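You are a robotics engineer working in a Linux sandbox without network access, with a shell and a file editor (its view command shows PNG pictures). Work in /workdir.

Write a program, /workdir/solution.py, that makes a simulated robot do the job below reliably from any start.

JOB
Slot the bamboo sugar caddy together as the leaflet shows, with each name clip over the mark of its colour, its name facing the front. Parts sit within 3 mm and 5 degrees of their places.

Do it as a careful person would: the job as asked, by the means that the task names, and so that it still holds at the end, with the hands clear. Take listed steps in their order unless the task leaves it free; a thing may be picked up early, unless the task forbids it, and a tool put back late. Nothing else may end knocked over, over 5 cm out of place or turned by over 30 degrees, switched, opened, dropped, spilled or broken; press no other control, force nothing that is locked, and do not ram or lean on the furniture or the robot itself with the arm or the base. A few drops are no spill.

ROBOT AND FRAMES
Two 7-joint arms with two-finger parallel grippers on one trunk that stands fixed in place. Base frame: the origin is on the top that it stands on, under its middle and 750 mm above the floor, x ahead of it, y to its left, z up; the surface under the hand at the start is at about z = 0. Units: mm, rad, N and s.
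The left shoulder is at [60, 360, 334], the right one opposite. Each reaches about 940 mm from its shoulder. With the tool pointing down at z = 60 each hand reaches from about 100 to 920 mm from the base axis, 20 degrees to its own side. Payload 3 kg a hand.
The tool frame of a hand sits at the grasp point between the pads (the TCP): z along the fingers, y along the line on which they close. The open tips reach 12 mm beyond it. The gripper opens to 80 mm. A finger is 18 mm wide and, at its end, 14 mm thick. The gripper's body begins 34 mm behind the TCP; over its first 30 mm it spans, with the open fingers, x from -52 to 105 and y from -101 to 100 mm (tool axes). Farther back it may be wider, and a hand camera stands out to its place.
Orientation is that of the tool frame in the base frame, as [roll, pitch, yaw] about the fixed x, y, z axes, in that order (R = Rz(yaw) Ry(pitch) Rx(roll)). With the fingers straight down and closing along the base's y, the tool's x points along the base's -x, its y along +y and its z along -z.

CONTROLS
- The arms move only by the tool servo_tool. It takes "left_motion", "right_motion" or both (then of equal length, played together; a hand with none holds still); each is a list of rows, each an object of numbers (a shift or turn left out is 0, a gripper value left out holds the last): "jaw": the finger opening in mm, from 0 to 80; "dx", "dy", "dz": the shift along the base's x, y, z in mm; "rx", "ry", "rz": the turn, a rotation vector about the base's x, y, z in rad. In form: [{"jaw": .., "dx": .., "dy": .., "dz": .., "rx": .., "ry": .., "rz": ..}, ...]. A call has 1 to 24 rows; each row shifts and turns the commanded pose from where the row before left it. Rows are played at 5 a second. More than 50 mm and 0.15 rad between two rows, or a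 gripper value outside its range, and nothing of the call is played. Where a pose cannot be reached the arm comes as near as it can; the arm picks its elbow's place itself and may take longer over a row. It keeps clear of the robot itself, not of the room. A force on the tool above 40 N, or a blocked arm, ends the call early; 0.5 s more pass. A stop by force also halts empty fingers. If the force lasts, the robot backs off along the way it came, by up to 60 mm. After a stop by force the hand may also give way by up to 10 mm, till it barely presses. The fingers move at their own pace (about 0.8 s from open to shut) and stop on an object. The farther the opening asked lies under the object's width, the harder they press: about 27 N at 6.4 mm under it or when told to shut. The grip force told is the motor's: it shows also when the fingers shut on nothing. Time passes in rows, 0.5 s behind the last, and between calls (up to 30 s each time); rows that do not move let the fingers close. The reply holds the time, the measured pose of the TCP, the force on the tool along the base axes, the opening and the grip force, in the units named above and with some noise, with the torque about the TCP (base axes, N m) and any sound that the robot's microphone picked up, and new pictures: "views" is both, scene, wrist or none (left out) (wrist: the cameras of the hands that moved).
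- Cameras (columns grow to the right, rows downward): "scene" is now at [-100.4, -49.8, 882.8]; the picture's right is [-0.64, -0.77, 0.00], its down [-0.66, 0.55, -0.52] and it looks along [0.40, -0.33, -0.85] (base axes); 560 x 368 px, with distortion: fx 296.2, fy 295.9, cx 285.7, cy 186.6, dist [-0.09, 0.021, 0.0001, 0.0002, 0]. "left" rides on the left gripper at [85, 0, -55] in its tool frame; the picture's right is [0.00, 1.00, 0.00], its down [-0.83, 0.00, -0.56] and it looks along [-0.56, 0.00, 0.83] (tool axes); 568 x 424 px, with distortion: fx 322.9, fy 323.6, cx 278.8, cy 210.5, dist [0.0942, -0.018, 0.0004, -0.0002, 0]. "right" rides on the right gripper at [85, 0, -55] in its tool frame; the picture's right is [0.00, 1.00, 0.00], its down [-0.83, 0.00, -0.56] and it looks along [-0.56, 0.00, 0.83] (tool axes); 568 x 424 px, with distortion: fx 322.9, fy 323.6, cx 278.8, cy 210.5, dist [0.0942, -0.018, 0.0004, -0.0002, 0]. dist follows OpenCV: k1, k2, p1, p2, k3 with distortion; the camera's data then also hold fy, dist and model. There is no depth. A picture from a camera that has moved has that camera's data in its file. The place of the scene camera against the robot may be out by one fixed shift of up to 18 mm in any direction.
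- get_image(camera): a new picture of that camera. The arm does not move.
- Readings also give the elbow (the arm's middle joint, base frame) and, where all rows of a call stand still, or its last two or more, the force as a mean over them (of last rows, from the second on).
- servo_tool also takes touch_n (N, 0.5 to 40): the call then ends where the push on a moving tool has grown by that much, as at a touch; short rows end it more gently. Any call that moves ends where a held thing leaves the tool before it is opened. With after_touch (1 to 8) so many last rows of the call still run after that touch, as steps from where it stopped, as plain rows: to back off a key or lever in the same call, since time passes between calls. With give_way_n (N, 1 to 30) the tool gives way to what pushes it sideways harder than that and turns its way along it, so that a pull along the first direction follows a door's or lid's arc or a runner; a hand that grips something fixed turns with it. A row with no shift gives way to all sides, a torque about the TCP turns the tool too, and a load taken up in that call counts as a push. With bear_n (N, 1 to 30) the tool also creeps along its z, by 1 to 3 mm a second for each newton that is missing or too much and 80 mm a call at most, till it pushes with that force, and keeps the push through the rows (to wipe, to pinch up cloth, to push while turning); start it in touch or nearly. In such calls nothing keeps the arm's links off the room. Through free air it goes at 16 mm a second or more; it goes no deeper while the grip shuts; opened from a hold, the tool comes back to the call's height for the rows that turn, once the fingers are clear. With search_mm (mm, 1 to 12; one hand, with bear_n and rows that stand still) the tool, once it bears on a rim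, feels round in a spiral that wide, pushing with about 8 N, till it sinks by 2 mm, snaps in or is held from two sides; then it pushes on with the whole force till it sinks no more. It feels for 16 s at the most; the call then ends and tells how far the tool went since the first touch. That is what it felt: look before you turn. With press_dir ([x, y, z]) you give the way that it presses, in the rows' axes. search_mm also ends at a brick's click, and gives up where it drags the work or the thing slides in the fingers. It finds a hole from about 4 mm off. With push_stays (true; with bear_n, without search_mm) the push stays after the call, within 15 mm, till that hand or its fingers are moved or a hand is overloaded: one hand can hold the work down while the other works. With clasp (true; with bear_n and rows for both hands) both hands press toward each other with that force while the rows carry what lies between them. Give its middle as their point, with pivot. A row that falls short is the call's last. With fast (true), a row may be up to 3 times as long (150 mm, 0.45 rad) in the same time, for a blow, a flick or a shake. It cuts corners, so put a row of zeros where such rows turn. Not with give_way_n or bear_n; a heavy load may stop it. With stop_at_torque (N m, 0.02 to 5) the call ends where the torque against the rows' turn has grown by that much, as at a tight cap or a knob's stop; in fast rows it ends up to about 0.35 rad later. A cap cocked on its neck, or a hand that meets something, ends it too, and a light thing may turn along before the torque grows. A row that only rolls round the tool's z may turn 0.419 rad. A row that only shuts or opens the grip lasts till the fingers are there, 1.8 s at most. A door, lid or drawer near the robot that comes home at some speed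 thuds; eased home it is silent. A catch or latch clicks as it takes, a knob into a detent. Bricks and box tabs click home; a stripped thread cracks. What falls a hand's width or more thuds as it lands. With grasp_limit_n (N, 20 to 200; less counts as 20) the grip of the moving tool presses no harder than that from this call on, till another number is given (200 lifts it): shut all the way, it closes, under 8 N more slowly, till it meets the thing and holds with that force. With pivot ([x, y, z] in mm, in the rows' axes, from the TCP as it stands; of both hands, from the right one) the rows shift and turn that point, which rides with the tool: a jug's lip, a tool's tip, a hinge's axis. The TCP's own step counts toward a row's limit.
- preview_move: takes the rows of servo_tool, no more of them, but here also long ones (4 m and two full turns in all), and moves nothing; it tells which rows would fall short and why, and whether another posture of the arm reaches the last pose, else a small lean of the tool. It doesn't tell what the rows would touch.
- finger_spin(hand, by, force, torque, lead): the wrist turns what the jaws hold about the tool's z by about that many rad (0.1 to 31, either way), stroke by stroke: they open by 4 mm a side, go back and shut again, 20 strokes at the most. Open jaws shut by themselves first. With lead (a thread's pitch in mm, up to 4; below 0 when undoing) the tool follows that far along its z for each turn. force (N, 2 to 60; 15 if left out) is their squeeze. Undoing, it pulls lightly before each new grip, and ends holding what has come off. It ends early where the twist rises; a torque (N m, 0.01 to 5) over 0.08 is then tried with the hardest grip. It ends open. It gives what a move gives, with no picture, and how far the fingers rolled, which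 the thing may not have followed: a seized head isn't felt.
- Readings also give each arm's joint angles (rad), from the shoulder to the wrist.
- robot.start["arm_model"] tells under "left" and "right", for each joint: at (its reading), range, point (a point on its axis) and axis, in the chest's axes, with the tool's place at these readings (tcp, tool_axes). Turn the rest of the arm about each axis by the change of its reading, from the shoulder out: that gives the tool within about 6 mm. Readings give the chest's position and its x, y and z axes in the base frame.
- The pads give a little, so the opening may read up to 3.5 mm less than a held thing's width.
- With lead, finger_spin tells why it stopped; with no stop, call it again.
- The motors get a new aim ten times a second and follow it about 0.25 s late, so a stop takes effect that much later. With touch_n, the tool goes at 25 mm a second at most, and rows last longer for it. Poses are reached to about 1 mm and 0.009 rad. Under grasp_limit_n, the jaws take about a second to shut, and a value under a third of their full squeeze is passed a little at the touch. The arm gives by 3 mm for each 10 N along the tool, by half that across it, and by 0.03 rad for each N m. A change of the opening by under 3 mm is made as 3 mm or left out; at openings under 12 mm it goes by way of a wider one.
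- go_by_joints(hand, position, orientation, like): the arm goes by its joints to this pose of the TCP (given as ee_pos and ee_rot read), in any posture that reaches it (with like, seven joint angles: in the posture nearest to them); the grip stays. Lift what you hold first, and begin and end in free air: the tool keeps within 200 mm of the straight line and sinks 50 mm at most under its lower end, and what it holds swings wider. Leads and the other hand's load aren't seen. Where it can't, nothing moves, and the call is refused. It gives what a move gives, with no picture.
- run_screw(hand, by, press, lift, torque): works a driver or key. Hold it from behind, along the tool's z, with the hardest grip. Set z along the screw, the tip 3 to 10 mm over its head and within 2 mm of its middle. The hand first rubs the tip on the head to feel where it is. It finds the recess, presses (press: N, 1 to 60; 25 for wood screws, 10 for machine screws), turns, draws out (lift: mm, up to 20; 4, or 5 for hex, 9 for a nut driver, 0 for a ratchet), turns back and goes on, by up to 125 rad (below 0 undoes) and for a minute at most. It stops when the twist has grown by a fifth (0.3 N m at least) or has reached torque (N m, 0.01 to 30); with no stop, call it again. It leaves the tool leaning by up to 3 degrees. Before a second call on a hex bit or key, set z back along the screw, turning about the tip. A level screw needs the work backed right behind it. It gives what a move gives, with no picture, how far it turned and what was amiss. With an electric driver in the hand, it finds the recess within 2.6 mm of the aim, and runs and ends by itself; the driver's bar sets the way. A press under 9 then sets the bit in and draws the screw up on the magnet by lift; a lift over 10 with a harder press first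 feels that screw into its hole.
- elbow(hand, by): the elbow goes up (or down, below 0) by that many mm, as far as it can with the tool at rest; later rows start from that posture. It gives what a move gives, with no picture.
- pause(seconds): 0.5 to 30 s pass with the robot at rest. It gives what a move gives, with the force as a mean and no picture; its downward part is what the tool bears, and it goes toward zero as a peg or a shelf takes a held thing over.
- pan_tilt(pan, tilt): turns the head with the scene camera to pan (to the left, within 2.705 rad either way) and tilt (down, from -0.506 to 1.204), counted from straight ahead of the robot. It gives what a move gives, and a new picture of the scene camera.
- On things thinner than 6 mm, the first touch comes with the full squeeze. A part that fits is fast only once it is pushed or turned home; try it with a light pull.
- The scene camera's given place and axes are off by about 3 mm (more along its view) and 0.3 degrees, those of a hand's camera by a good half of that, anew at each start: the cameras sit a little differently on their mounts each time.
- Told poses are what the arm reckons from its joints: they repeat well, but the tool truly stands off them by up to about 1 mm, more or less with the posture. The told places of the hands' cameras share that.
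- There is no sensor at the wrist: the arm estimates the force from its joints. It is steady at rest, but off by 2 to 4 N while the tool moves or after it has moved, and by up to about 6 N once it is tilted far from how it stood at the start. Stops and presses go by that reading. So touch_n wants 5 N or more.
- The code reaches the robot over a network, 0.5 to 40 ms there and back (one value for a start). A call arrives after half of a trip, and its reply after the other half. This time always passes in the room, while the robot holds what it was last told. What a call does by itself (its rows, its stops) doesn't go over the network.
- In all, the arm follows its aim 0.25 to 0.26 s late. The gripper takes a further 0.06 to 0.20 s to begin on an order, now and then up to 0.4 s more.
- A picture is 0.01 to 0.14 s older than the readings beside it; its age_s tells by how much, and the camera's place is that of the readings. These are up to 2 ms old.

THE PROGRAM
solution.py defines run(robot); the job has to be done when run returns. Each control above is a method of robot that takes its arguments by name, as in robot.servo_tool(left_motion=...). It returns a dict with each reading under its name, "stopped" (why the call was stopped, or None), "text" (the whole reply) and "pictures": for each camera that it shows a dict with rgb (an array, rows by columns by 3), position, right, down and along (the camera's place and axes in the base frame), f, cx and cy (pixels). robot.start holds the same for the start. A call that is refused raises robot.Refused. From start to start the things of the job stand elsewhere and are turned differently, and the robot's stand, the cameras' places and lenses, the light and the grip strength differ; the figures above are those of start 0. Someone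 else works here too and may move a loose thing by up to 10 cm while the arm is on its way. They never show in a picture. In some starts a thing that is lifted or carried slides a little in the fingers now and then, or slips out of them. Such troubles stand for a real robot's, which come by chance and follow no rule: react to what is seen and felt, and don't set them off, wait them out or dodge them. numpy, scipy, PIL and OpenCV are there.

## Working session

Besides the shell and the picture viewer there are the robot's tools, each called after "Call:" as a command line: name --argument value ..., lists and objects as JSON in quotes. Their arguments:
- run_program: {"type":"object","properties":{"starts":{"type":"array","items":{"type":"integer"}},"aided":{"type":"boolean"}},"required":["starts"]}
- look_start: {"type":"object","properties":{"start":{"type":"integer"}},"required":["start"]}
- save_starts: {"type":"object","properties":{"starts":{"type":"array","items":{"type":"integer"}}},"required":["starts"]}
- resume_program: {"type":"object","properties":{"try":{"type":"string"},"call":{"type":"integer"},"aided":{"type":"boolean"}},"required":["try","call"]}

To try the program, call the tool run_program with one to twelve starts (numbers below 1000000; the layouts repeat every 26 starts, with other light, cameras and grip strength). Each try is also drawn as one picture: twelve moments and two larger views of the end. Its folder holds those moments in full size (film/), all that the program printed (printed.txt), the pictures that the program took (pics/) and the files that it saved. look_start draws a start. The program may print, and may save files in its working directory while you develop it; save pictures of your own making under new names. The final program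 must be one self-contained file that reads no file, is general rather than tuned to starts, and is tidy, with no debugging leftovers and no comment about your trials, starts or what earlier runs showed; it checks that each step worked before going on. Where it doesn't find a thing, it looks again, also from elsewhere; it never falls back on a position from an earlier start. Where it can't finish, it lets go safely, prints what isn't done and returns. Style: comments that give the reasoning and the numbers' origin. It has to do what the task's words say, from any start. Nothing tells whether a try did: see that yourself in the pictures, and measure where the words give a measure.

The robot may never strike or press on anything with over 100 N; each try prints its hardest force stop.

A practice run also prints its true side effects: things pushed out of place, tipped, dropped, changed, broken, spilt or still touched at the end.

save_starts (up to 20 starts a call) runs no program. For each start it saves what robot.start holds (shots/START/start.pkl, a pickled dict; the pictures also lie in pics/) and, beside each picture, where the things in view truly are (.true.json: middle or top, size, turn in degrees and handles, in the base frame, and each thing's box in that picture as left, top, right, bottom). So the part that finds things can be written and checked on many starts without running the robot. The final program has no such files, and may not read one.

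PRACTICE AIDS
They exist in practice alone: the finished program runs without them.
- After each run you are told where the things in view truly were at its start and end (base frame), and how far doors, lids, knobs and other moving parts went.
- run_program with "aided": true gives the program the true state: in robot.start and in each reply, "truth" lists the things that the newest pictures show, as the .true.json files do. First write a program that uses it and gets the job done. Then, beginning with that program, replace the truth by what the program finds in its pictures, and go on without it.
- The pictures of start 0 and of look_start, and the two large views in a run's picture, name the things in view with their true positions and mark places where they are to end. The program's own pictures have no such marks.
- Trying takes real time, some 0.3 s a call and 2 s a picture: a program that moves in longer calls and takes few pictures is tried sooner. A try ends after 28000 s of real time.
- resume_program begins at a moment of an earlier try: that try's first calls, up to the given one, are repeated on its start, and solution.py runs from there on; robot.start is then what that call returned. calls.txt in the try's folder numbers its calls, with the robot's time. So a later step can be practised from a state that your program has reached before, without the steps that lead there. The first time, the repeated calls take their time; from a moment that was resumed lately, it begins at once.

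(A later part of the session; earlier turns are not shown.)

```bash
cd /workdir && cat src/p1_math.py src/p2_shape.py src/p3_view.py src/p4_kit.py
```

```text
# ---------------------------------------------------------------- poses

def rot(axis, angle):
    """Rotation matrix (or a stack of them) about axis 0, 1 or 2."""
    angle = np.asarray(angle, float)
    i, j = (axis + 1) % 3, (axis + 2) % 3
    R = np.zeros(angle.shape + (3, 3))
    R[..., axis, axis] = 1
    R[..., i, i] = R[..., j, j] = np.cos(angle)
    R[..., j, i] = np.sin(angle)
    R[..., i, j] = -R[..., j, i]
    return R


def pose(at=(0, 0, 0), R=np.eye(3)):
    T = np.eye(4)
    T[:3, :3], T[:3, 3] = R, at
    return T


def flat(x, y, z=0.0, deg=0.0):
    """An upright pose, turned by deg about the vertical."""
    return pose((x, y, z), rot(2, math.radians(deg)))


def nudge(v):
    """The pose of a shift v[:3] and a rotation vector v[3:]."""
    return pose(v[:3], Rotation.from_rotvec(v[3:]).as_matrix())


def apart(A, B):
    """Shift and rotation vector that lead from pose A to pose B, in A's axes."""
    D = inv(A) @ B
    return np.r_[D[:3, 3], Rotation.from_matrix(D[:3, :3]).as_rotvec()]


def apply(T, points):
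    return points @ T[:3, :3].T + T[:3, 3]


def heading(T):
    """The direction of a pose's x axis, seen from above, in degrees."""
    return math.degrees(math.atan2(T[1, 0], T[0, 0]))


def raised(T, dz):
    return flat(0, 0, dz) @ T


def grid(T, xs, ys, zs):
    """A grid of points on a body at T."""
    return apply(T, np.array(list(itertools.product(xs, ys, zs)), float))


def frames(ways):
    """Rotations whose x axes are the given unit vectors."""
    side = np.cross(ways, (0.48, 0.6, 0.64))   # any direction will do that no edge of a part has
    side /= norm(side, axis=-1, keepdims=True)
    return np.stack([ways, side, np.cross(ways, side)], -1)


# ---------------------------------------------------------------- shapes

class Slab:
    """An outline in the x-z plane (anticlockwise), extruded along y, then put at `at`."""

    CELL = 0.25  # mm per cell of the raster that answers "is this point inside?"

    def __init__(self, outline, thick, at=np.eye(4), holes=()):
        self.outline, self.half, self.at = np.array(outline, float), thick / 2, at
        self.holes = [np.array(h, float)[::-1] for h in holes]
        self.lo, self.hi = self.outline.min(0), self.outline.max(0)
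        raster = np.zeros(((self.hi - self.lo) / self.CELL).astype(int)[::-1] + 2, np.uint8)
        cv2.fillPoly(raster, [np.round((o - self.lo) / self.CELL).astype(np.int32)
                              for o in [self.outline] + self.holes], 1)
        # Shrunk by half a millimetre, so that a slab does not hide its own edges.
        self.raster = cv2.erode(raster, np.ones((5, 5), np.uint8), borderValue=0) > 0

    def edges(self, step):
        """Points along all edges: rows of [point, tangent, normal of either face]."""
        rows = []
        for ring in [self.outline] + self.holes:
            ring = np.insert(ring, 1, 0.0, axis=1)
            ways = np.roll(ring, -1, 0) - ring
            lengths = norm(ways, axis=1)
            ways /= lengths[:, None]
            outs = np.stack([ways[:, 2], 0 * lengths, -ways[:, 0]], 1)
            across = np.array([0.0, 1, 0])
            for i, (p, way, out, length) in enumerate(zip(ring, ways, outs, lengths)):
                if length > 4:  # shorter edges drown in the blur of their neighbours
                    for s in self._spread(length, step):
                        for side in (-across, across):
                            rows.append([p + s * way + self.half * side, way, out, side])
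                if out @ outs[i - 1] < 0.8 and min(length, lengths[i - 1]) > 4:
                    for s in self._spread(2 * self.half, step):
                        rows.append([p + (s - self.half) * across, across, out, outs[i - 1]])
        rows = np.array(rows) @ self.at[:3, :3].T
        rows[:, 0] += self.at[:3, 3]
        return rows

    @staticmethod
    def _spread(length, step):
        n = max(1, int(length / step + 0.37))
        return (np.arange(n) + 0.5) * length / n

    def hides(self, T, eye, points):
        """Which of the points this slab, on a body at T, hides from the eye."""
        back = inv(T @ self.at)
        a = apply(back, points)
        d = apply(back, eye) - a
        d[np.abs(d) < 1e-9] = 1e-9
        t0 = (np.array([self.lo[0], 0.4 - self.half, self.lo[1]]) - a) / d
        t1 = (np.array([self.hi[0], self.half - 0.4, self.hi[1]]) - a) / d
        enter = np.maximum(np.minimum(t0, t1).max(1), 0)
        leave = np.minimum(np.maximum(t0, t1).min(1), 1)
        hit = np.flatnonzero(enter < leave)
        t = enter[hit, None] + (leave - enter)[hit, None] * np.linspace(0.02, 0.98, 9)
        xz = a[hit, None, ::2] + t[..., None] * d[hit, None, ::2]
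        cell = np.round((xz - self.lo) / self.CELL).astype(int)
        hidden = np.zeros(len(points), bool)
        hidden[hit] = self.raster[cell[..., 1], cell[..., 0]].any(1)
        return hidden


class Shape:
    """A rigid body of slabs."""

    def __init__(self, *slabs, step=4.0):
        self.slabs = slabs
        self.edges = np.concatenate([s.edges(step) for s in slabs])
        self.points = self.edges[:, 0]
        self.bounds = np.array([self.points.min(0), self.points.max(0)])

    def leeway(self):
        """For each edge point, how far the edges in line with it go on, in the direction where that is less."""
        to = self.points - self.points[:, None]
        along = np.einsum("ijk,ik->ij", to, self.edges[:, 1])
        along[(to ** 2).sum(2) - along ** 2 > 0.1] = 0
        return np.minimum(along.max(1), -along.min(1))


def box(x0, x1, z0, z1):
    return [(x0, z0), (x1, z0), (x1, z1), (x0, z1)]


def slot(x, mouth, root, half=2.9, bevel=2.5):
    """Outline points, in anticlockwise order, of one of the kit's slots: 5.8 wide, with a bevelled mouth."""
    s = 1 if root > mouth else -1
    return [(x - s * (half + bevel), mouth), (x - s * half, mouth + s * bevel), (x - s * half, root),
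            (x + s * half, root), (x + s * half, mouth + s * bevel), (x + s * (half + bevel), mouth)]


# ---------------------------------------------------------------- seeing

CELL = 3.0   # mm per cell of the search grid
WAYS = 12    # edge directions told apart in the search


def edge_maps(gx, gy, half):
    """For each direction, how much of such an edge (0 to 1) the colour slopes show; a half at the slope `half`."""
    maps = []
    for angle in np.arange(WAYS) * math.pi / WAYS:
        c, s = math.cos(angle), math.sin(angle)
        contrast = np.maximum(norm(gy * c - gx * s, axis=2) - 2 * norm(gx * c + gy * s, axis=2), 0)
        maps.append(contrast ** 2 / (contrast ** 2 + half ** 2))
    return maps


def way_of(direction):
    """Which of the edge maps holds edges of that direction."""
    return np.round(np.arctan2(direction[..., 1], direction[..., 0]) / math.pi * WAYS).astype(int) % WAYS


class View:
    """One picture with its camera; `mount.at` corrects the told place of the camera."""

    def __init__(self, picture, mount, blinds=()):
        axes = np.array([picture["right"], picture["down"], picture["along"]], float).T
        self.told = pose(picture["position"], Rotation.from_matrix(axes).as_matrix())
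        self.mount = mount
        self.f = np.array([picture["f"], picture.get("fy", picture["f"])])
        self.centre = np.array([picture["cx"], picture["cy"]])
        self.dist = np.array(picture.get("dist", np.zeros(5)), float)
        self.rgb = np.asarray(picture["rgb"], np.float32)
        self.size = np.array(self.rgb.shape[1::-1])
        self.blinds = list(blinds)  # (shape, pose) of what stands before the lens
        self.smooth = cv2.GaussianBlur(self.rgb, (0, 0), 0.8)
        self.slope = [cv2.Sobel(self.smooth, cv2.CV_32F, *d, scale=1 / 8) for d in ((1, 0), (0, 1))]
        # Edges are judged against the local brightness, so dark wood counts like pale wood.
        grey = cv2.GaussianBlur(self.rgb.mean(2), (0, 0), 3)
        self.level = grey + 0.25 * grey.mean()

    @property
    def cam(self):
        return self.told @ self.mount.at

    def project(self, points):
        c = apply(inv(self.cam), points)
        xy = np.clip(c[..., :2] / np.maximum(c[..., 2:], 1e-3), -2, 2)
        x, y = xy[..., 0], xy[..., 1]
        r2 = x * x + y * y
        k1, k2, p1, p2, k3 = self.dist
        near = np.minimum(r2, 2)  # the lens polynomial folds back far outside the picture
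        gain = 1 + near * (k1 + near * (k2 + near * k3))
        return np.stack([x * gain + 2 * p1 * x * y + p2 * (r2 + 2 * x * x),
                         y * gain + p1 * (r2 + 2 * y * y) + 2 * p2 * x * y], -1) * self.f + self.centre

    def inside(self, uv, border=4):
        return np.all((uv > border) & (uv < self.size - 1 - border), -1)

    def open_to(self, points, bodies):
        """Which points are in the picture and behind none of the (shape, pose) bodies."""
        free = self.inside(self.project(points))
        for shape, T in list(bodies) + self.blinds:
            for slab in shape.slabs:
                free[free] = ~slab.hides(T, self.cam[:3, 3], points[free])
        return free

    def visible(self, edges, bodies):
        """Which edge points (base frame) can be seen, on an edge that is not seen end on."""
        to_eye = self.cam[:3, 3] - edges[:, 0]
        to_eye /= norm(to_eye, axis=1)[:, None]
        along, face_a, face_b = np.einsum("nkj,nj->kn", edges[:, 1:], to_eye)
        seen = (np.maximum(face_a, face_b) > 0.03) & (np.abs(along) < 0.96)
        seen[seen] = self.open_to(edges[seen, 0], bodies)
        return seen

    def trace(self, edges):
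        """Pixels of edge points, and the unit vectors along and across the edge there."""
        uv = self.project(edges[:, 0])
        along = self.project(edges[:, 0] + edges[:, 1]) - uv
        along /= norm(along, axis=1, keepdims=True) + 1e-9
        return uv, along, along[:, ::-1] * (1, -1)

    def sway(self, edges, T):
        """Pixels by which edge points move across their edges, per mm and rad of the frame T."""
        uv, _, across = self.trace(edges)
        moved = self.project(edges[:, :1] + 0.1 * T[:3, :3].T) - uv[:, None]
        per_mm = np.einsum("nij,nj->ni", moved, across) / 0.1
        return np.c_[per_mm, np.cross(apply(inv(T), edges[:, 0]), per_mm)]

    @staticmethod
    def sample(image, uv):
        uv = uv.astype(np.float32)
        return cv2.remap(image, uv[..., 0], uv[..., 1], cv2.INTER_LINEAR, borderMode=cv2.BORDER_REPLICATE)

    def crossings(self, edges, reach):
        """Every half pixel across each edge point: how much of an edge lies there, and just where."""
        uv, along, across = self.trace(edges)
        offsets = np.arange(-reach - 0.5, reach + 0.6, 0.5)
        line = uv[:, None] + offsets[:, None] * across[:, None]
        gx, gy = (sum(self.sample(s, line + k * along[:, None]) for k in (-1.5, 0, 1.5)) / 3 for s in self.slope)
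        normal = norm(gx * across[:, None, :1] + gy * across[:, None, 1:], axis=2)
        astray = norm(gx * along[:, None, :1] + gy * along[:, None, 1:], axis=2)
        left, mid, right = normal[:, :-2], normal[:, 1:-1], normal[:, 2:]
        contrast = np.maximum(mid - 1.5 * astray[:, 1:-1], 0) / self.sample(self.level, uv[:, None])
        # Weight: a half at a slope of 4 % of the brightness per pixel, well above the grain.
        weight = ((mid >= left) & (mid > right)) * contrast ** 2 / (contrast ** 2 + 0.04 ** 2)
        peak = np.clip(0.25 * (left - right) / np.minimum(left - 2 * mid + right, -1e-6), -0.25, 0.25)
        return weight, offsets[1:-1] + peak

    def misses(self, edges, reach):
        """How many pixels each edge point lies off the nearest good edge, and that edge's weight."""
        weight, offset = self.crossings(edges, reach)
        best = np.arange(len(edges)), np.argmax(weight * np.exp(-0.5 * (offset / (0.6 * reach)) ** 2), 1)
        return offset[best], weight[best]

    def echoes(self, xs, ys, z):
        """For each direction, a map (0 to 100) of the picture's edges as if they lay at height z."""
        uv = self.project(np.stack(np.broadcast_arrays(xs[:, None], ys, z), -1))
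        plan = self.sample(self.smooth, uv) / self.sample(self.level, uv)[..., None]
        return np.array([cv2.dilate((100 * self.inside(uv) * echo).astype(np.uint8), np.ones((2, 2), np.uint8))
                         for echo in edge_maps(*np.gradient(plan, axis=(0, 1)), 0.06)])


class Clues:
    """The edges in a picture that the known ones do not account for."""

    def __init__(self, view, known):
        self.view, self.eye = view, view.cam[:3, 3]
        uv, along, _ = view.trace(known)
        maps = edge_maps(*[s / view.level[..., None] for s in view.slope], 0.04)
        for centre, way in zip(np.round(uv).astype(int).tolist(), way_of(along)):
            for near in (way - 1, way, way + 1):
                cv2.circle(maps[near % WAYS], centre, 3, 0, -1)
        # Widened to about 3 pixels either way, which is what the steps of the search leave open.
        self.maps = np.array([cv2.blur(cv2.dilate(m, np.ones((3, 3), np.uint8)), (4, 4)) for m in maps])

    def rate(self, points, ways):
        """How much of an edge (0 to 1) lies at each of the points, along its direction."""
        uv = self.view.project(points)
        u, v = np.moveaxis(np.clip(uv + 0.5, 0, self.view.size - 1).astype(int), -1, 0)
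        return self.maps[way_of(self.view.project(points + ways) - uv), v, u] * self.view.inside(uv)

    def strokes(self):
        """For each straight stretch of edge, 20 pixels or longer, the rays from the eye to its ends."""
        view = self.view
        grey = 255 * np.sqrt(view.rgb.mean(2) / view.rgb.max())   # the root brings out what is in the shade
        ends = cv2.createLineSegmentDetector().detect(grey.astype(np.uint8))[0].reshape(-1, 2, 2)
        ends = (ends[norm(ends[:, 0] - ends[:, 1], axis=1) > 20] - view.centre) / view.f
        ends = cv2.undistortPoints(ends.reshape(-1, 1, 2), np.eye(3), view.dist).reshape(-1, 2, 2)
        rays = np.insert(ends, 2, 1, axis=2) @ view.cam[:3, :3].T
        points = self.eye + np.linspace(rays[:, 0], rays[:, 1], 12, axis=1)
        return rays[self.rate(points, 0.01 * np.diff(rays, axis=1)).mean(1) > 0.3]


def placed(edges, T):
    """The edge rows of a body that stands at T."""
    out = edges @ T[:3, :3].T
    out[:, 0] += T[:3, 3]
    return out



# ---------------------------------------------------------------- the kit
# The sizes were measured with the hand camera. A part's x runs along it, y through it and
# z up. The caddy's x points to its front, and its origin lies under its middle.

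PLATE = 5.0                  # thickness of fins, walls and sign
FLOOR = 16.0                 # height of the caddy's floor
BOARD = 8.0                  # height of the grey board that everything stands on
FIN_PLACES = (-58, 0, 58)    # y of the floor slots
BAYS = (-87, -29, 29, 87)    # y of the four compartments and of their colour marks
SIGN_ROOT = 129.0            # height of the roots of the sign's slots in the sides
FRONT = 97.0                 # x of the face that bears the marks


def block(length, width, height, holes=()):
    """A slab that lies flat on z = 0."""
    lying = pose((0, 0, height / 2), rot(0, -math.pi / 2))
    return Slab(box(-length / 2, length / 2, -width / 2, width / 2), height, lying, holes)


def base_shape():
    """The floor with two holes for each fin, and the two stepped sides, slotted at the back for the sign."""
    holes = [box(x - 15.75, x + 15.75, y - 3.1, y + 3.1) for x in (-42, 42) for y in FIN_PLACES]
    side = [(-97, FLOOR), (97, FLOOR), (97, 66), (69, 66), (-55.5, 116), (-67, 151),
            *slot(-82, 151, SIGN_ROOT), (-97, 151)]
    return Shape(block(194, 242, FLOOR, holes), *[Slab(side, PLATE, flat(0, y)) for y in (-118.5, 118.5)])


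def fin_shape():
    """Two tabs below, and above three steps, each slotted half way down for a cross wall."""
    tab = [(-15, 0), (-15, -9), (-13, -11), (13, -11), (15, -9), (15, 0)]
    return Shape(Slab([(-95, 0), *[(x + u, z) for x in (-42, 42) for u, z in tab], (95, 0), (95, 50),
                       *slot(82, 50, 25), (68.5, 50), (14, 75), *slot(0, 75, 37.5), (-14, 75),
                       (-69, 100), *slot(-82, 100, 50), (-95, 100)], PLATE))


def wall_shape(height):
    """Slotted half way up for each fin."""
    slots = [p for x in FIN_PLACES for p in slot(x, 0, height / 2)]
    return Shape(Slab([(-112, 0), *slots, (112, 0), (115, 3), (115, height), (-115, height), (-115, 3)], PLATE))


def sign_shape():
    """Notched below for the two sides."""
    return Shape(Slab([(-131, 0), *slot(-118.5, 0, 12), *slot(118.5, 0, 12), (131, 0), (131, 46),
                       (123, 54), (-123, 54), (-131, 46)], PLATE))


def clip_shape():
    """A U that rests on an edge at z = 0. The long leg, at -y, bears the name."""
    profile = [(-5.75, -15), (-2.8, -13), (-2.8, 0), (2.8, 0), (2.8, -22), (5.75, -24), (5.75, 5), (-5.75, 5)]
    return Shape(Slab(profile, 40, flat(0, 0, 0, -90)), step=2.5)


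class Thing:
    """A body at the pose `at` on another one, or in the robot's base frame."""

    def __init__(self, name, shape=None, on=None, at=np.eye(4)):
        self.name, self.shape, self.on, self.at = name, shape, on, at
        self.sure = True   # False while its place is assumed rather than seen

    @property
    def T(self):
        return self.at if self.on is None else self.on.T @ self.at

    def rides_on(self, other):
        return self is other or (self.on is not None and self.on.rides_on(other))

    def hand_over(self, on):
        self.at, self.on = inv(on.T) @ self.T if on else self.T, on
```

```bash
cd /workdir && cat src/p5_fit.py src/p6_reach.py
```

```text
# ---------------------------------------------------------------- finding things
# How far a fit may move a thing (one sigma; mm along and rad about the thing's own axes).

ANYWHERE = (30, 30, 1.5, 1e-4, 1e-4, 0.3)      # it stands upright on the board
ON_BOARD = (30, 30, 0.1, 1e-4, 1e-4, 0.3)      # the same, with the board's height taken as known
NEARBY = (3, 3, 1.5, 1e-4, 1e-4, 0.03)         # the same, once it has been snapped to its edges
NUDGED = (12, 12, 0, 0, 0, 0.035)              # spans that cover the coarse search's grid
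SLID = (4, 0, 6, 0, 0.12, 0)                   # spans in which a part that has slid is sought
FALLEN = (8, 8, 8, 0.1, 0.1, 0.1)              # it lies or leans anyhow
MOUNT = (1.5, 1.5, 3, 0.004, 0.004, 0.004)     # a hand camera's told place is off by about this


def stray_edges(clues, middle, spread, longest, number=16):
    """Straight edges in space that all pictures show and nothing known has: middle, direction and length."""
    heights, found, best = np.array(list(itertools.product(range(0, 181, 4), repeat=2))), [], []
    for clue in clues:
        for rays in clue.strokes():
            # Each end lies somewhere on its ray, below the top of the finished caddy; the other pictures tell where.
            ends = clue.eye + rays * ((heights - clue.eye[2]) / np.minimum(rays[:, 2], -1e-3))[..., None]
            ends = ends[(norm(ends.mean(1)[:, :2] - middle, axis=1) < spread)
                        & (norm(ends[:, 1] - ends[:, 0], axis=1) < longest)]
            if len(ends):
                lengths = norm(ends[:, 1] - ends[:, 0], axis=1)
                ways, points = np.diff(ends, axis=1) / lengths[:, None, None], np.linspace(*ends.swapaxes(0, 1), 12, axis=1)
                score = sum(c.rate(points, ways).mean(1) for c in clues)
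                i = score.argmax()
                found.append((score[i] * lengths[i] ** 0.25, ends[i].mean(0), ways[i, 0], lengths[i]))
    for _, at, way, length in sorted(found, key=lambda f: -f[0]):
        if len(best) < number and all(abs(way @ w) < 0.99 or norm(np.cross(at - a, w)) > 7 for a, w, _ in best):
            best.append((at, way, length))
    return best


def hinge(clues, shape, anchors, at, way):
    """The best score and pose of a shape that has one of the edge points `anchors` at `at`, its edge along `way`."""
    rolls = np.concatenate([frames(s * way) @ rot(0, np.radians(np.arange(0, 360, 6))) for s in (1, -1)])
    R = rolls[:, None] @ frames(anchors[:, 1]).swapaxes(1, 2)
    shifts, R = (at - (R @ anchors[:, 0, :, None])[..., 0]).reshape(-1, 3), R.reshape(-1, 3, 3)
    edges = np.random.default_rng(0).permutation(shape.edges)
    for count, keep in ((16, 1000), (150, 1)):   # a few edge points sift the poses, and many choose from the rest
        points, ways, face_a, face_b = np.einsum("nij,pkj->knpi", R, edges[:count], optimize=True)
        points = points + shifts[:, None]
        # A tenth of an edge is found anywhere by chance, and nothing lies under the counter's top.
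        score = sum(((c.rate(points, ways) - 0.1) * (np.maximum(face_a @ (c.eye - at), face_b @ (c.eye - at)) > 0)).sum(1)
                    for c in clues) - 1000 * (points[..., 2].min(1) < -5)
        top = np.argsort(-score)[:keep]
        R, shifts = R[top], shifts[top]
    return score.max(), pose(shifts[0], R[0])


class Scene:
    """The things whose places are known, and how to match them with pictures."""

    def __init__(self):
        self.things = []

    def bodies(self):
        return [(t.shape, t.T) for t in self.things]

    def riders(self, *carriers):
        """The carriers, and all that is known to ride on them."""
        return [t for t in self.things if t in carriers or (t.sure and any(t.rides_on(c) for c in carriers))]

    def hidden(self, eye, points):
        """The share of the points that something hides from the eye."""
        return np.any([slab.hides(T, eye, points) for shape, T in self.bodies() for slab in shape.slabs], 0).mean()

    def sightings(self, views, things, free=()):
        """For each view that shows any of the things: it, their visible edges, and how many pixels
        these move per mm and rad of each free thing (six columns for each; a camera may be one)."""
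        edges = np.concatenate([placed(t.shape.edges, t.T) for t in things])
        owner = np.repeat(np.arange(len(things)), [len(t.shape.edges) for t in things])
        for view in views:
            seen = view.visible(edges, self.bodies())
            if seen.any():
                sways = [-view.sway(edges[seen], view.cam) if t is view.mount else
                         view.sway(edges[seen], t.T) * np.array([o.rides_on(t) for o in things])[owner[seen], None]
                         for t in free]
                yield view, edges[seen], np.hstack(sways) if free else None

    def snap(self, views, thing, spans, things=None):
        """Tries all moves of the thing within the spans (mm and rad, own axes) and takes the best.

        A plate's two edges look alike, so a fit that starts a few pixels off may settle on the wrong one.
        """
        things = things or self.riders(thing)
        points = np.concatenate([apply(t.T, t.shape.points) for t in things])
        frame = next((view.cam for view in views if view.mount is thing), thing.T)
        # A step of the grid moves no point by more than a millimetre.
        unit = np.repeat([1, 1 / norm(points - frame[:3, 3], axis=1).max()], 3)
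        steps = np.array(list(itertools.product(*[range(-n, n + 1) for n in np.ceil(spans / unit).astype(int)])))
        grid, score = (steps * unit).astype(np.float32), -0.15 * norm(steps, axis=1)
        for view, edges, sway in self.sightings(views, things, [thing]):
            reach = min(int((np.abs(sway) @ spans).max()) + 2, 80)
            weight, _ = view.crossings(edges, reach)
            # Each edge is widened to about a step either way.
            wide = 2 * max(1, round(np.median(norm(sway[:, :3], axis=1)))) + 1
            weight = cv2.blur(cv2.dilate(weight, np.ones((1, wide), np.uint8)), (wide, 1))
            cells = np.clip(2 * (sway.astype(np.float32) @ grid.T + reach) + 0.5, 0, 4 * reach).astype(np.int16)
            score += np.take_along_axis(weight, cells, 1).sum(0)
        thing.at = thing.at @ nudge(grid[score.argmax()])

    def fit(self, views, free, reaches=(4, 3, 2, 2), things=None):
        """Moves the free things ({thing: sigmas}) till the edges lie on those in the pictures."""
        before = [t.at for t in free]
        stiffness = np.concatenate(list(free.values())) ** -2.0
        for reach in reaches:
            rows = [(sway, *view.misses(edges, reach))
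                    for view, edges, sway in self.sightings(views, things or self.riders(*free), free)]
            if not rows:
                return
            J, miss, weight = map(np.concatenate, zip(*rows))
            drift = np.concatenate([apart(at, t.at) for at, t in zip(before, free)])
            step = np.zeros(len(drift))
            for _ in range(5):
                # Neighbouring points share their errors, so each counts for a half at most.
                w = 0.5 * weight / (1 + (3 * (miss - J @ step) / reach) ** 2)
                step = np.linalg.solve(J.T @ (J * w[:, None]) + np.diag(stiffness),
                                       J.T @ (w * miss) - stiffness * drift)
            for t, v in zip(free, step.reshape(-1, 6)):
                t.at = t.at @ nudge(v)

    def support(self, views, things):
        """How many of the things' visible edge points lie on an edge, and how many there are."""
        hits = count = 0
        for view, edges, _ in self.sightings(views, things):
            miss, weight = view.misses(edges, 3)
            hits += weight @ np.exp(-0.5 * miss ** 2)
            count += len(miss)
        return hits, count

    def share(self, views, thing):
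        """The share of edge points that lie on an edge, of the thing and all that rides on it."""
        hits, count = self.support(views, self.riders(thing))
        return hits / (count + 1)

    def track(self, views, thing, sigmas, heights, spans=SLID):
        """Measures a part that has most likely stayed put, but may have slid in its own plane to about one
        of the heights. Returns the share of its edge points that lie on an edge."""
        before, results = thing.at, []
        for height in (None, *heights):
            thing.at = before @ flat(0, 0, height or 0)
            if height is not None:
                self.snap(views, thing, spans)
            self.fit(views, {thing: sigmas})
            # A search always finds a little more by chance, so it has to win by a tenth.
            results.append((self.share(views, thing) * (1 if height is None else 0.9), thing.at))
        share, thing.at = max(results, key=lambda r: r[0])
        return share

    def agreement(self, views, thing):
        """The share of edge points that lie on an edge, of those that fix x or those that fix y.

        The worse of the two counts: a plate that has slid along itself still matches in most of its length.
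        """
        hits, count = np.full(2, 4.0), np.full(2, 8.0)
        for view, edges, sway in self.sightings(views, self.riders(thing), [thing]):
            miss, weight = view.misses(edges, 3)
            share = sway[:, :2] ** 2
            share /= share.sum(1, keepdims=True) + 1e-9
            hits += weight * np.exp(-0.5 * miss ** 2) @ share
            count += share.sum(0)
        return (hits / count).min()

    def guesses(self, views, thing, middle, spread, number=10):
        """Upright poses, within `spread` (x, y) of `middle`, where the thing's top edges find echoes."""
        edges = np.concatenate([placed(t.shape.edges, inv(thing.T) @ t.T) for t in self.riders(thing)])
        edges = edges[(edges[:, 2:, 2].max(1) > 0.99)][::4]
        levels, level_of = np.unique(np.round(edges[:, 0, 2]), return_inverse=True)
        rim = int(norm(edges[:, 0, :2], axis=1).max() / CELL) + 1
        nx, ny = (2 * np.array(spread) / CELL).astype(int)
        xs, ys = (m - s + CELL * np.arange(-rim, n + rim) for m, s, n in zip(middle, spread, (nx, ny)))
        echoes = [np.max([v.echoes(xs, ys, BOARD + z) for v in views], 0) for z in levels]
        found = []
        # Turned by half a step of 3 degrees, a point 130 mm out is still within its cell's blur.
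        for deg in range(-180, 180, 3):
            turned = placed(edges, flat(0, 0, 0, deg))
            cells = np.round(turned[:, 0, :2] / CELL).astype(int) + rim
            score = np.zeros((nx, ny), np.uint16)
            for (i, j), way, level in zip(cells, way_of(turned[:, 1]), level_of):
                score += echoes[level][way, i:i + nx, j:j + ny]
            for _ in range(3):
                i, j = np.unravel_index(score.argmax(), score.shape)
                found.append((int(score[i, j]), flat(xs[i + rim], ys[j + rim], BOARD, deg)))
                score[max(i - 4, 0):i + 5, max(j - 4, 0):j + 5] = 0
        best = []
        for _, T in sorted(found, key=lambda f: -f[0]):
            if len(best) < number and all(norm(apart(T, B) / (12, 12, 1, 1, 1, 0.2)) > 1 for B in best):
                best.append(T)
        return best

    def choose(self, views, things, options):
        """Gives the things those poses, of several sets, with which they explain the pictures best."""
        def merit(poses):
            for thing, at in zip(things, poses):
                thing.at = at
            hits, count = self.support(views, self.riders(*things))
            # A fifth of the points find some edge by chance; only hits beyond that count.
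            return hits - 0.2 * count

        merit(max(options, key=merit))

    def search(self, views, thing, middle, spread):
        """Finds the thing, with all that rides on it, within `spread` (x, y) of `middle`."""
        options = []
        for T in [thing.at, *self.guesses(views, thing, middle, spread)]:
            thing.at = T
            self.snap(views, thing, NUDGED)
            self.fit(views, {thing: ANYWHERE})
            options.append([thing.at])
        self.choose(views, [thing], options)

    def settle(self, views, thing, poses):
        """Fits a fallen thing, starting from each of the poses. Only slots or legs tell which way round it lies."""
        middle, options = pose(thing.shape.bounds.mean(0)), []
        for at, signs in itertools.product(poses, ((1, 1, 1), (1, -1, -1), (-1, 1, -1), (-1, -1, 1))):
            thing.at = at @ middle @ pose(R=np.diag(signs)) @ inv(middle)
            self.fit(views, {thing: FALLEN}, (7, 5))
            self.snap(views, thing, (3, 4, 4, 0, 0, 0))
            self.fit(views, {thing: FALLEN})
            options.append([thing.at])
        self.choose(views, [thing], options)

    def hunt(self, views, thing, middle, spread):
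        """Finds a thing, however it lies, within `spread` of `middle` (x, y), by swinging it round stray edges."""
        self.things.remove(thing)
        clues = [Clues(view, edges) for view, edges, _ in self.sightings(views, self.things)]
        self.things.append(thing)
        shape, leeway = thing.shape, thing.shape.leeway()
        finds = [hinge(clues, shape, shape.edges[leeway >= min(length / 2 - 6, leeway.max())], at, way)
                 for at, way, length in stray_edges(clues, middle, spread, 2 * leeway.max() + 16)]
        self.settle(views, thing, [T for _, T in sorted(finds, key=lambda f: -f[0])[:4]] or [thing.at])


# ---------------------------------------------------------------- the arms' reach
# Links and ranges are those of robot.start["arm_model"], with every joint turned back to zero.
# They are the right arm's; with the same readings the left arm stands as its mirror image.

SHOULDER = np.array([60.0, -360, 334])
UPPER, FORE, PALM = np.array([[82.5, 0, 316], [-82.5, 0, 384], [-88, 0, 207]])
RANGES = np.array([(-2.862, 2.862), (-1.728, 1.728), (-2.862, 2.862), (0.105, 3.037),
                   (-2.862, 2.862), (-0.576, 3.124), (-3.648, 2.077)])
DOWN = np.diag([-1.0, 1, -1])       # fingers down, the camera on the side of -x
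MIRROR = np.diag([1.0, -1, 1, 1])
KNUCKLES = np.array([(0, -65, -70), (0, 65, -70), (70, 0, -65.0)])   # balls of 45 mm radius here fill the hand


def chain(q):
    """For postures q: the tool's poses, and a point on and the direction of each joint's axis."""
    shape = q.shape[:-1]
    R, at = np.broadcast_to(np.eye(3), shape + (3, 3)), np.broadcast_to(SHOULDER, shape + (3,))
    points, axes = [], []
    for i, link in enumerate((None, None, UPPER, FORE, None, PALM, None)):
        axis = 1 if i % 2 else 2
        points.append(at)
        axes.append(R[..., axis])
        R = R @ rot(axis, q[..., i])
        at = at if link is None else at + R @ link
    T = np.zeros(shape + (4, 4))
    T[..., :3, :3], T[..., :3, 3], T[..., 3, 3] = R, at, 1
    return T, np.stack(points, -2), np.stack(axes, -2)


def postures(T):
    """The postures that reach the pose T. With the last joint given, the others follow in closed form."""
    q7 = np.linspace(*RANGES[6], 191)
    R6 = T[:3, :3] @ rot(2, -q7)
    wrist = T[:3, 3] - R6 @ PALM - SHOULDER
    a, b = norm(UPPER), norm(FORE)
    with np.errstate(invalid="ignore"):
        q4 = np.arccos(((wrist ** 2).sum(1) - a * a - b * b) / (2 * a * b))
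        q4 += math.atan2(UPPER[0], UPPER[2]) - math.atan2(FORE[0], FORE[2])
        in4, in6 = rot(1, -q4) @ UPPER + FORE, np.einsum("nji,nj->ni", R6, wrist)
        roll = np.arcsin(-in6[:, 1] / in4[:, 0])
    found = []
    for q5 in (roll, np.sign(roll) * math.pi - roll):
        q6 = np.arctan2(in4[:, 0] * np.cos(q5), in4[:, 2]) - np.arctan2(in6[:, 0], in6[:, 2])
        q6 = (q6 + 2) % math.tau - 2
        R3 = R6 @ rot(1, -q6) @ rot(2, -q5) @ rot(1, -q4)
        for s in (1, -1):
            q1, q3 = np.arctan2(s * R3[:, 1, 2], s * R3[:, 0, 2]), np.arctan2(s * R3[:, 2, 1], -s * R3[:, 2, 0])
            found.append(np.stack([q1, s * np.arccos(np.clip(R3[:, 2, 2], -1, 1)), q3, q4, q5, q6, q7], 1))
    Q = np.concatenate(found)
    return Q[np.all((Q > RANGES[:, 0]) & (Q < RANGES[:, 1]), 1)]


def rear_room(points, axes, rear):
    """How far the elbow's housing, a drum 220 long and 140 across, keeps ahead of x = rear."""
    along = np.abs(axes[..., 3, 0])
    return points[..., 3, 0] - 110 * along - 70 * np.sqrt(np.maximum(1 - along ** 2, 0)) - rear


def own_room(tool, axes, riders):
    """How far points that ride with the tool keep off the arm's own shoulder.

    That is a drum 260 long and 114 across, its rims rounded by 20, on a column 120 across.
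    """
    p = riders @ tool[..., :3, :3].swapaxes(-1, -2) + tool[..., None, :3, 3] - SHOULDER
    along = np.abs(p @ axes[..., 1, :, None])[..., 0]
    across = np.sqrt(np.maximum((p ** 2).sum(-1) - along ** 2, 0))
    drum = np.hypot(np.maximum(along - 110, 0), np.maximum(across - 37, 0)) - 20
    foot = np.hypot(norm(p[..., :2], axis=-1), np.maximum(p[..., 2], 0)) - 60
    return np.minimum(drum, foot).min(-1)


def strain(Q, rear, load=np.zeros((1, 3))):
    """Under 1 for an easy posture, about 10 for one past bearing.

    Easy: no joint near its end, the elbow up, ahead of `rear` and off the neck, the hand and its
    load (points in the tool's axes) off the arm's own shoulder, and the arm hardly twisted.
    """
    spare = np.minimum(Q - RANGES[:, 0], RANGES[:, 1] - Q)
    tool, points, axes = chain(Q)
    elbow = points[..., 3, :]
    # The arm itself keeps its hand off the shoulder, but it does not know of the load.
    lacks = [*np.moveaxis((0.2 - spare) / 0.055, -1, 0), (15 - rear_room(points, axes, rear)) / 8,
             (65 - own_room(tool, axes, KNUCKLES)) / 8, (25 - own_room(tool, axes, load)) / 5,
             (540 - elbow[..., 2]) / 60, (230 - norm(elbow[..., :2], axis=-1)) / 30]
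    return (np.maximum(lacks, 0) ** 2).sum(0) + 0.6 * (Q[..., 2] ** 2 + Q[..., 4] ** 2)


def skeleton(q):
    """Points along the middle of the arm and hand; no part of them is over 70 mm from one."""
    tool, points, _ = chain(q)
    bones = np.concatenate([points[[0, 3, 5]], apply(tool, np.array([(0, 0, -207), (0, 0, 0.0)]))])
    return np.concatenate([*np.linspace(bones[:-1], bones[1:], 8), apply(tool, KNUCKLES)])


def column(T, shift, rear, load):
    """The easiest way to move straight between T and T shifted: its strain, and the posture at the shifted end.

    The servo spreads a move over the joints with the least turning, so that is what is followed here.
    """
    Q, ends = postures(T), postures(pose(shift) @ T)
    if not len(Q) or not len(ends):
        return math.inf, None
    Q = Q[np.argsort(strain(Q, rear, load))[:24]]
    worst, steps = strain(Q, rear, load), int(norm(shift) / 20) + 1
    for _ in range(steps):
        tool, points, axes = chain(Q)
        J = np.concatenate([np.cross(axes, tool[:, None, :3, 3] - points), axes], 2).swapaxes(1, 2)
        Q = Q + np.linalg.pinv(J)[..., :3] @ shift / steps
        worst = np.maximum(worst, strain(Q, rear, load))
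    best = worst.argmin()
    return worst[best], ends[norm(ends - Q[best], axis=1).argmin()]


# ---------------------------------------------------------------- room for the hand
# Boxes round the hand, in the tool's axes, as the other hand's camera shows it: low and high corner.

TIP = 12.0   # the fingertips reach this far beyond the TCP
HOUSING = np.array([[(-20, -102, -44), (20, 102, -34)], [(-32, -104, -105), (32, 104, -44)],   # body
                    [(-52, -18, -85), (-28, 18, -45)],                                         # connector
                    [(75, -14, -82), (110, 14, -48)], [(20, -8, -95), (80, 8, -58)],           # camera, strut
                    [(-55, -55, -270), (55, 55, -105)]], float)                                # wrist
FINGER = Shape(Slab([(5, -7), (10, -22), (10, -36), (28, -36), (28, -24), (16, -5), (16, 13.5), (0, 13.5), (0, -7)],
                    23, flat(0, 0, 0, 90)))
HAND = Shape(*[Slab(box(lo[0], hi[0], lo[2], hi[2]), hi[1] - lo[1]) for lo, hi in HOUSING])


def finger_boxes(opening):
    y = opening / 2
    right = np.array([[(-9.5, y, -6), (9.5, y + 14, TIP)], [(-11, y, -34), (11, y + 26, -6)]])
    return np.concatenate([right, right * (1, -1, 1)])


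def gap(T, boxes, points):
    """The least distance between the points and the boxes of a body at T."""
    local = apply(inv(T), points)[:, None]
    lo, hi = boxes.min(1), boxes.max(1)
    return math.sqrt((np.maximum(np.maximum(lo - local, local - hi), 0) ** 2).sum(2).min())


def filled(boxes):
    """Points that fill the boxes, 12 mm apart at most."""
    return np.concatenate([grid(np.eye(4), *[np.linspace(a, b, int(abs(b - a) / 12) + 2) for a, b in box.T])
                           for box in boxes])


class Bulk:
    """The hand with its fingers at that opening and with the part that it holds, if any."""

    def __init__(self, opening, part=None):
        self.lumps = [(np.eye(4), np.concatenate([HOUSING, finger_boxes(opening)]))]
        self.load = np.zeros((1, 3))
        if part:
            self.lumps.append((part.at, part.bounds[None]))
            self.load = apply(part.at, part.rim)
        self.points = np.concatenate([apply(at, filled(boxes)) for at, boxes in self.lumps])

    def gap(self, T, points):
        return min(gap(T @ at, boxes, points) for at, boxes in self.lumps)


def route(start, end, bulk, obstacles, rear):
    """Postures by which the hand gets from one posture to another."""
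    def room(q):
        tool, points, axes = chain(q)
        low = apply(tool, bulk.points)
        # The arm's own foot stands under the shoulder, and the leaflet in line with it.
        return (bulk.gap(tool, obstacles) - 28, rear_room(points, axes, rear), own_room(tool, axes, bulk.load) - 35,
                low[:, 0].min() - 150, norm(low[:, :2] - SHOULDER[:2], axis=1).min() - 170)

    # On the way there may be 8 mm less room than is wanted, or than there is at either end.
    allowed = np.minimum(np.minimum(room(start), room(end)), 0) - 8
    out = np.array([0, 0.3, 0, -0.45, 0, 0.15, 0])   # stretches the arm out, and up a little, at the same tilt
    ways = [[]]
    for k in (1, 2):
        ways += [[(start + end) / 2 + k * out], [start + k * out, end + k * out]]
    lacks = []
    for way in ways:
        stops = np.array([start, *way, end])
        path = np.concatenate([np.linspace(a, b, 16) for a, b in zip(stops, stops[1:])])
        lacks.append(np.maximum(allowed - np.min([room(q) for q in path], 0), 0).sum())
        if lacks[-1] == 0:
            break
    return [*ways[np.argmin(lacks)], end]
```

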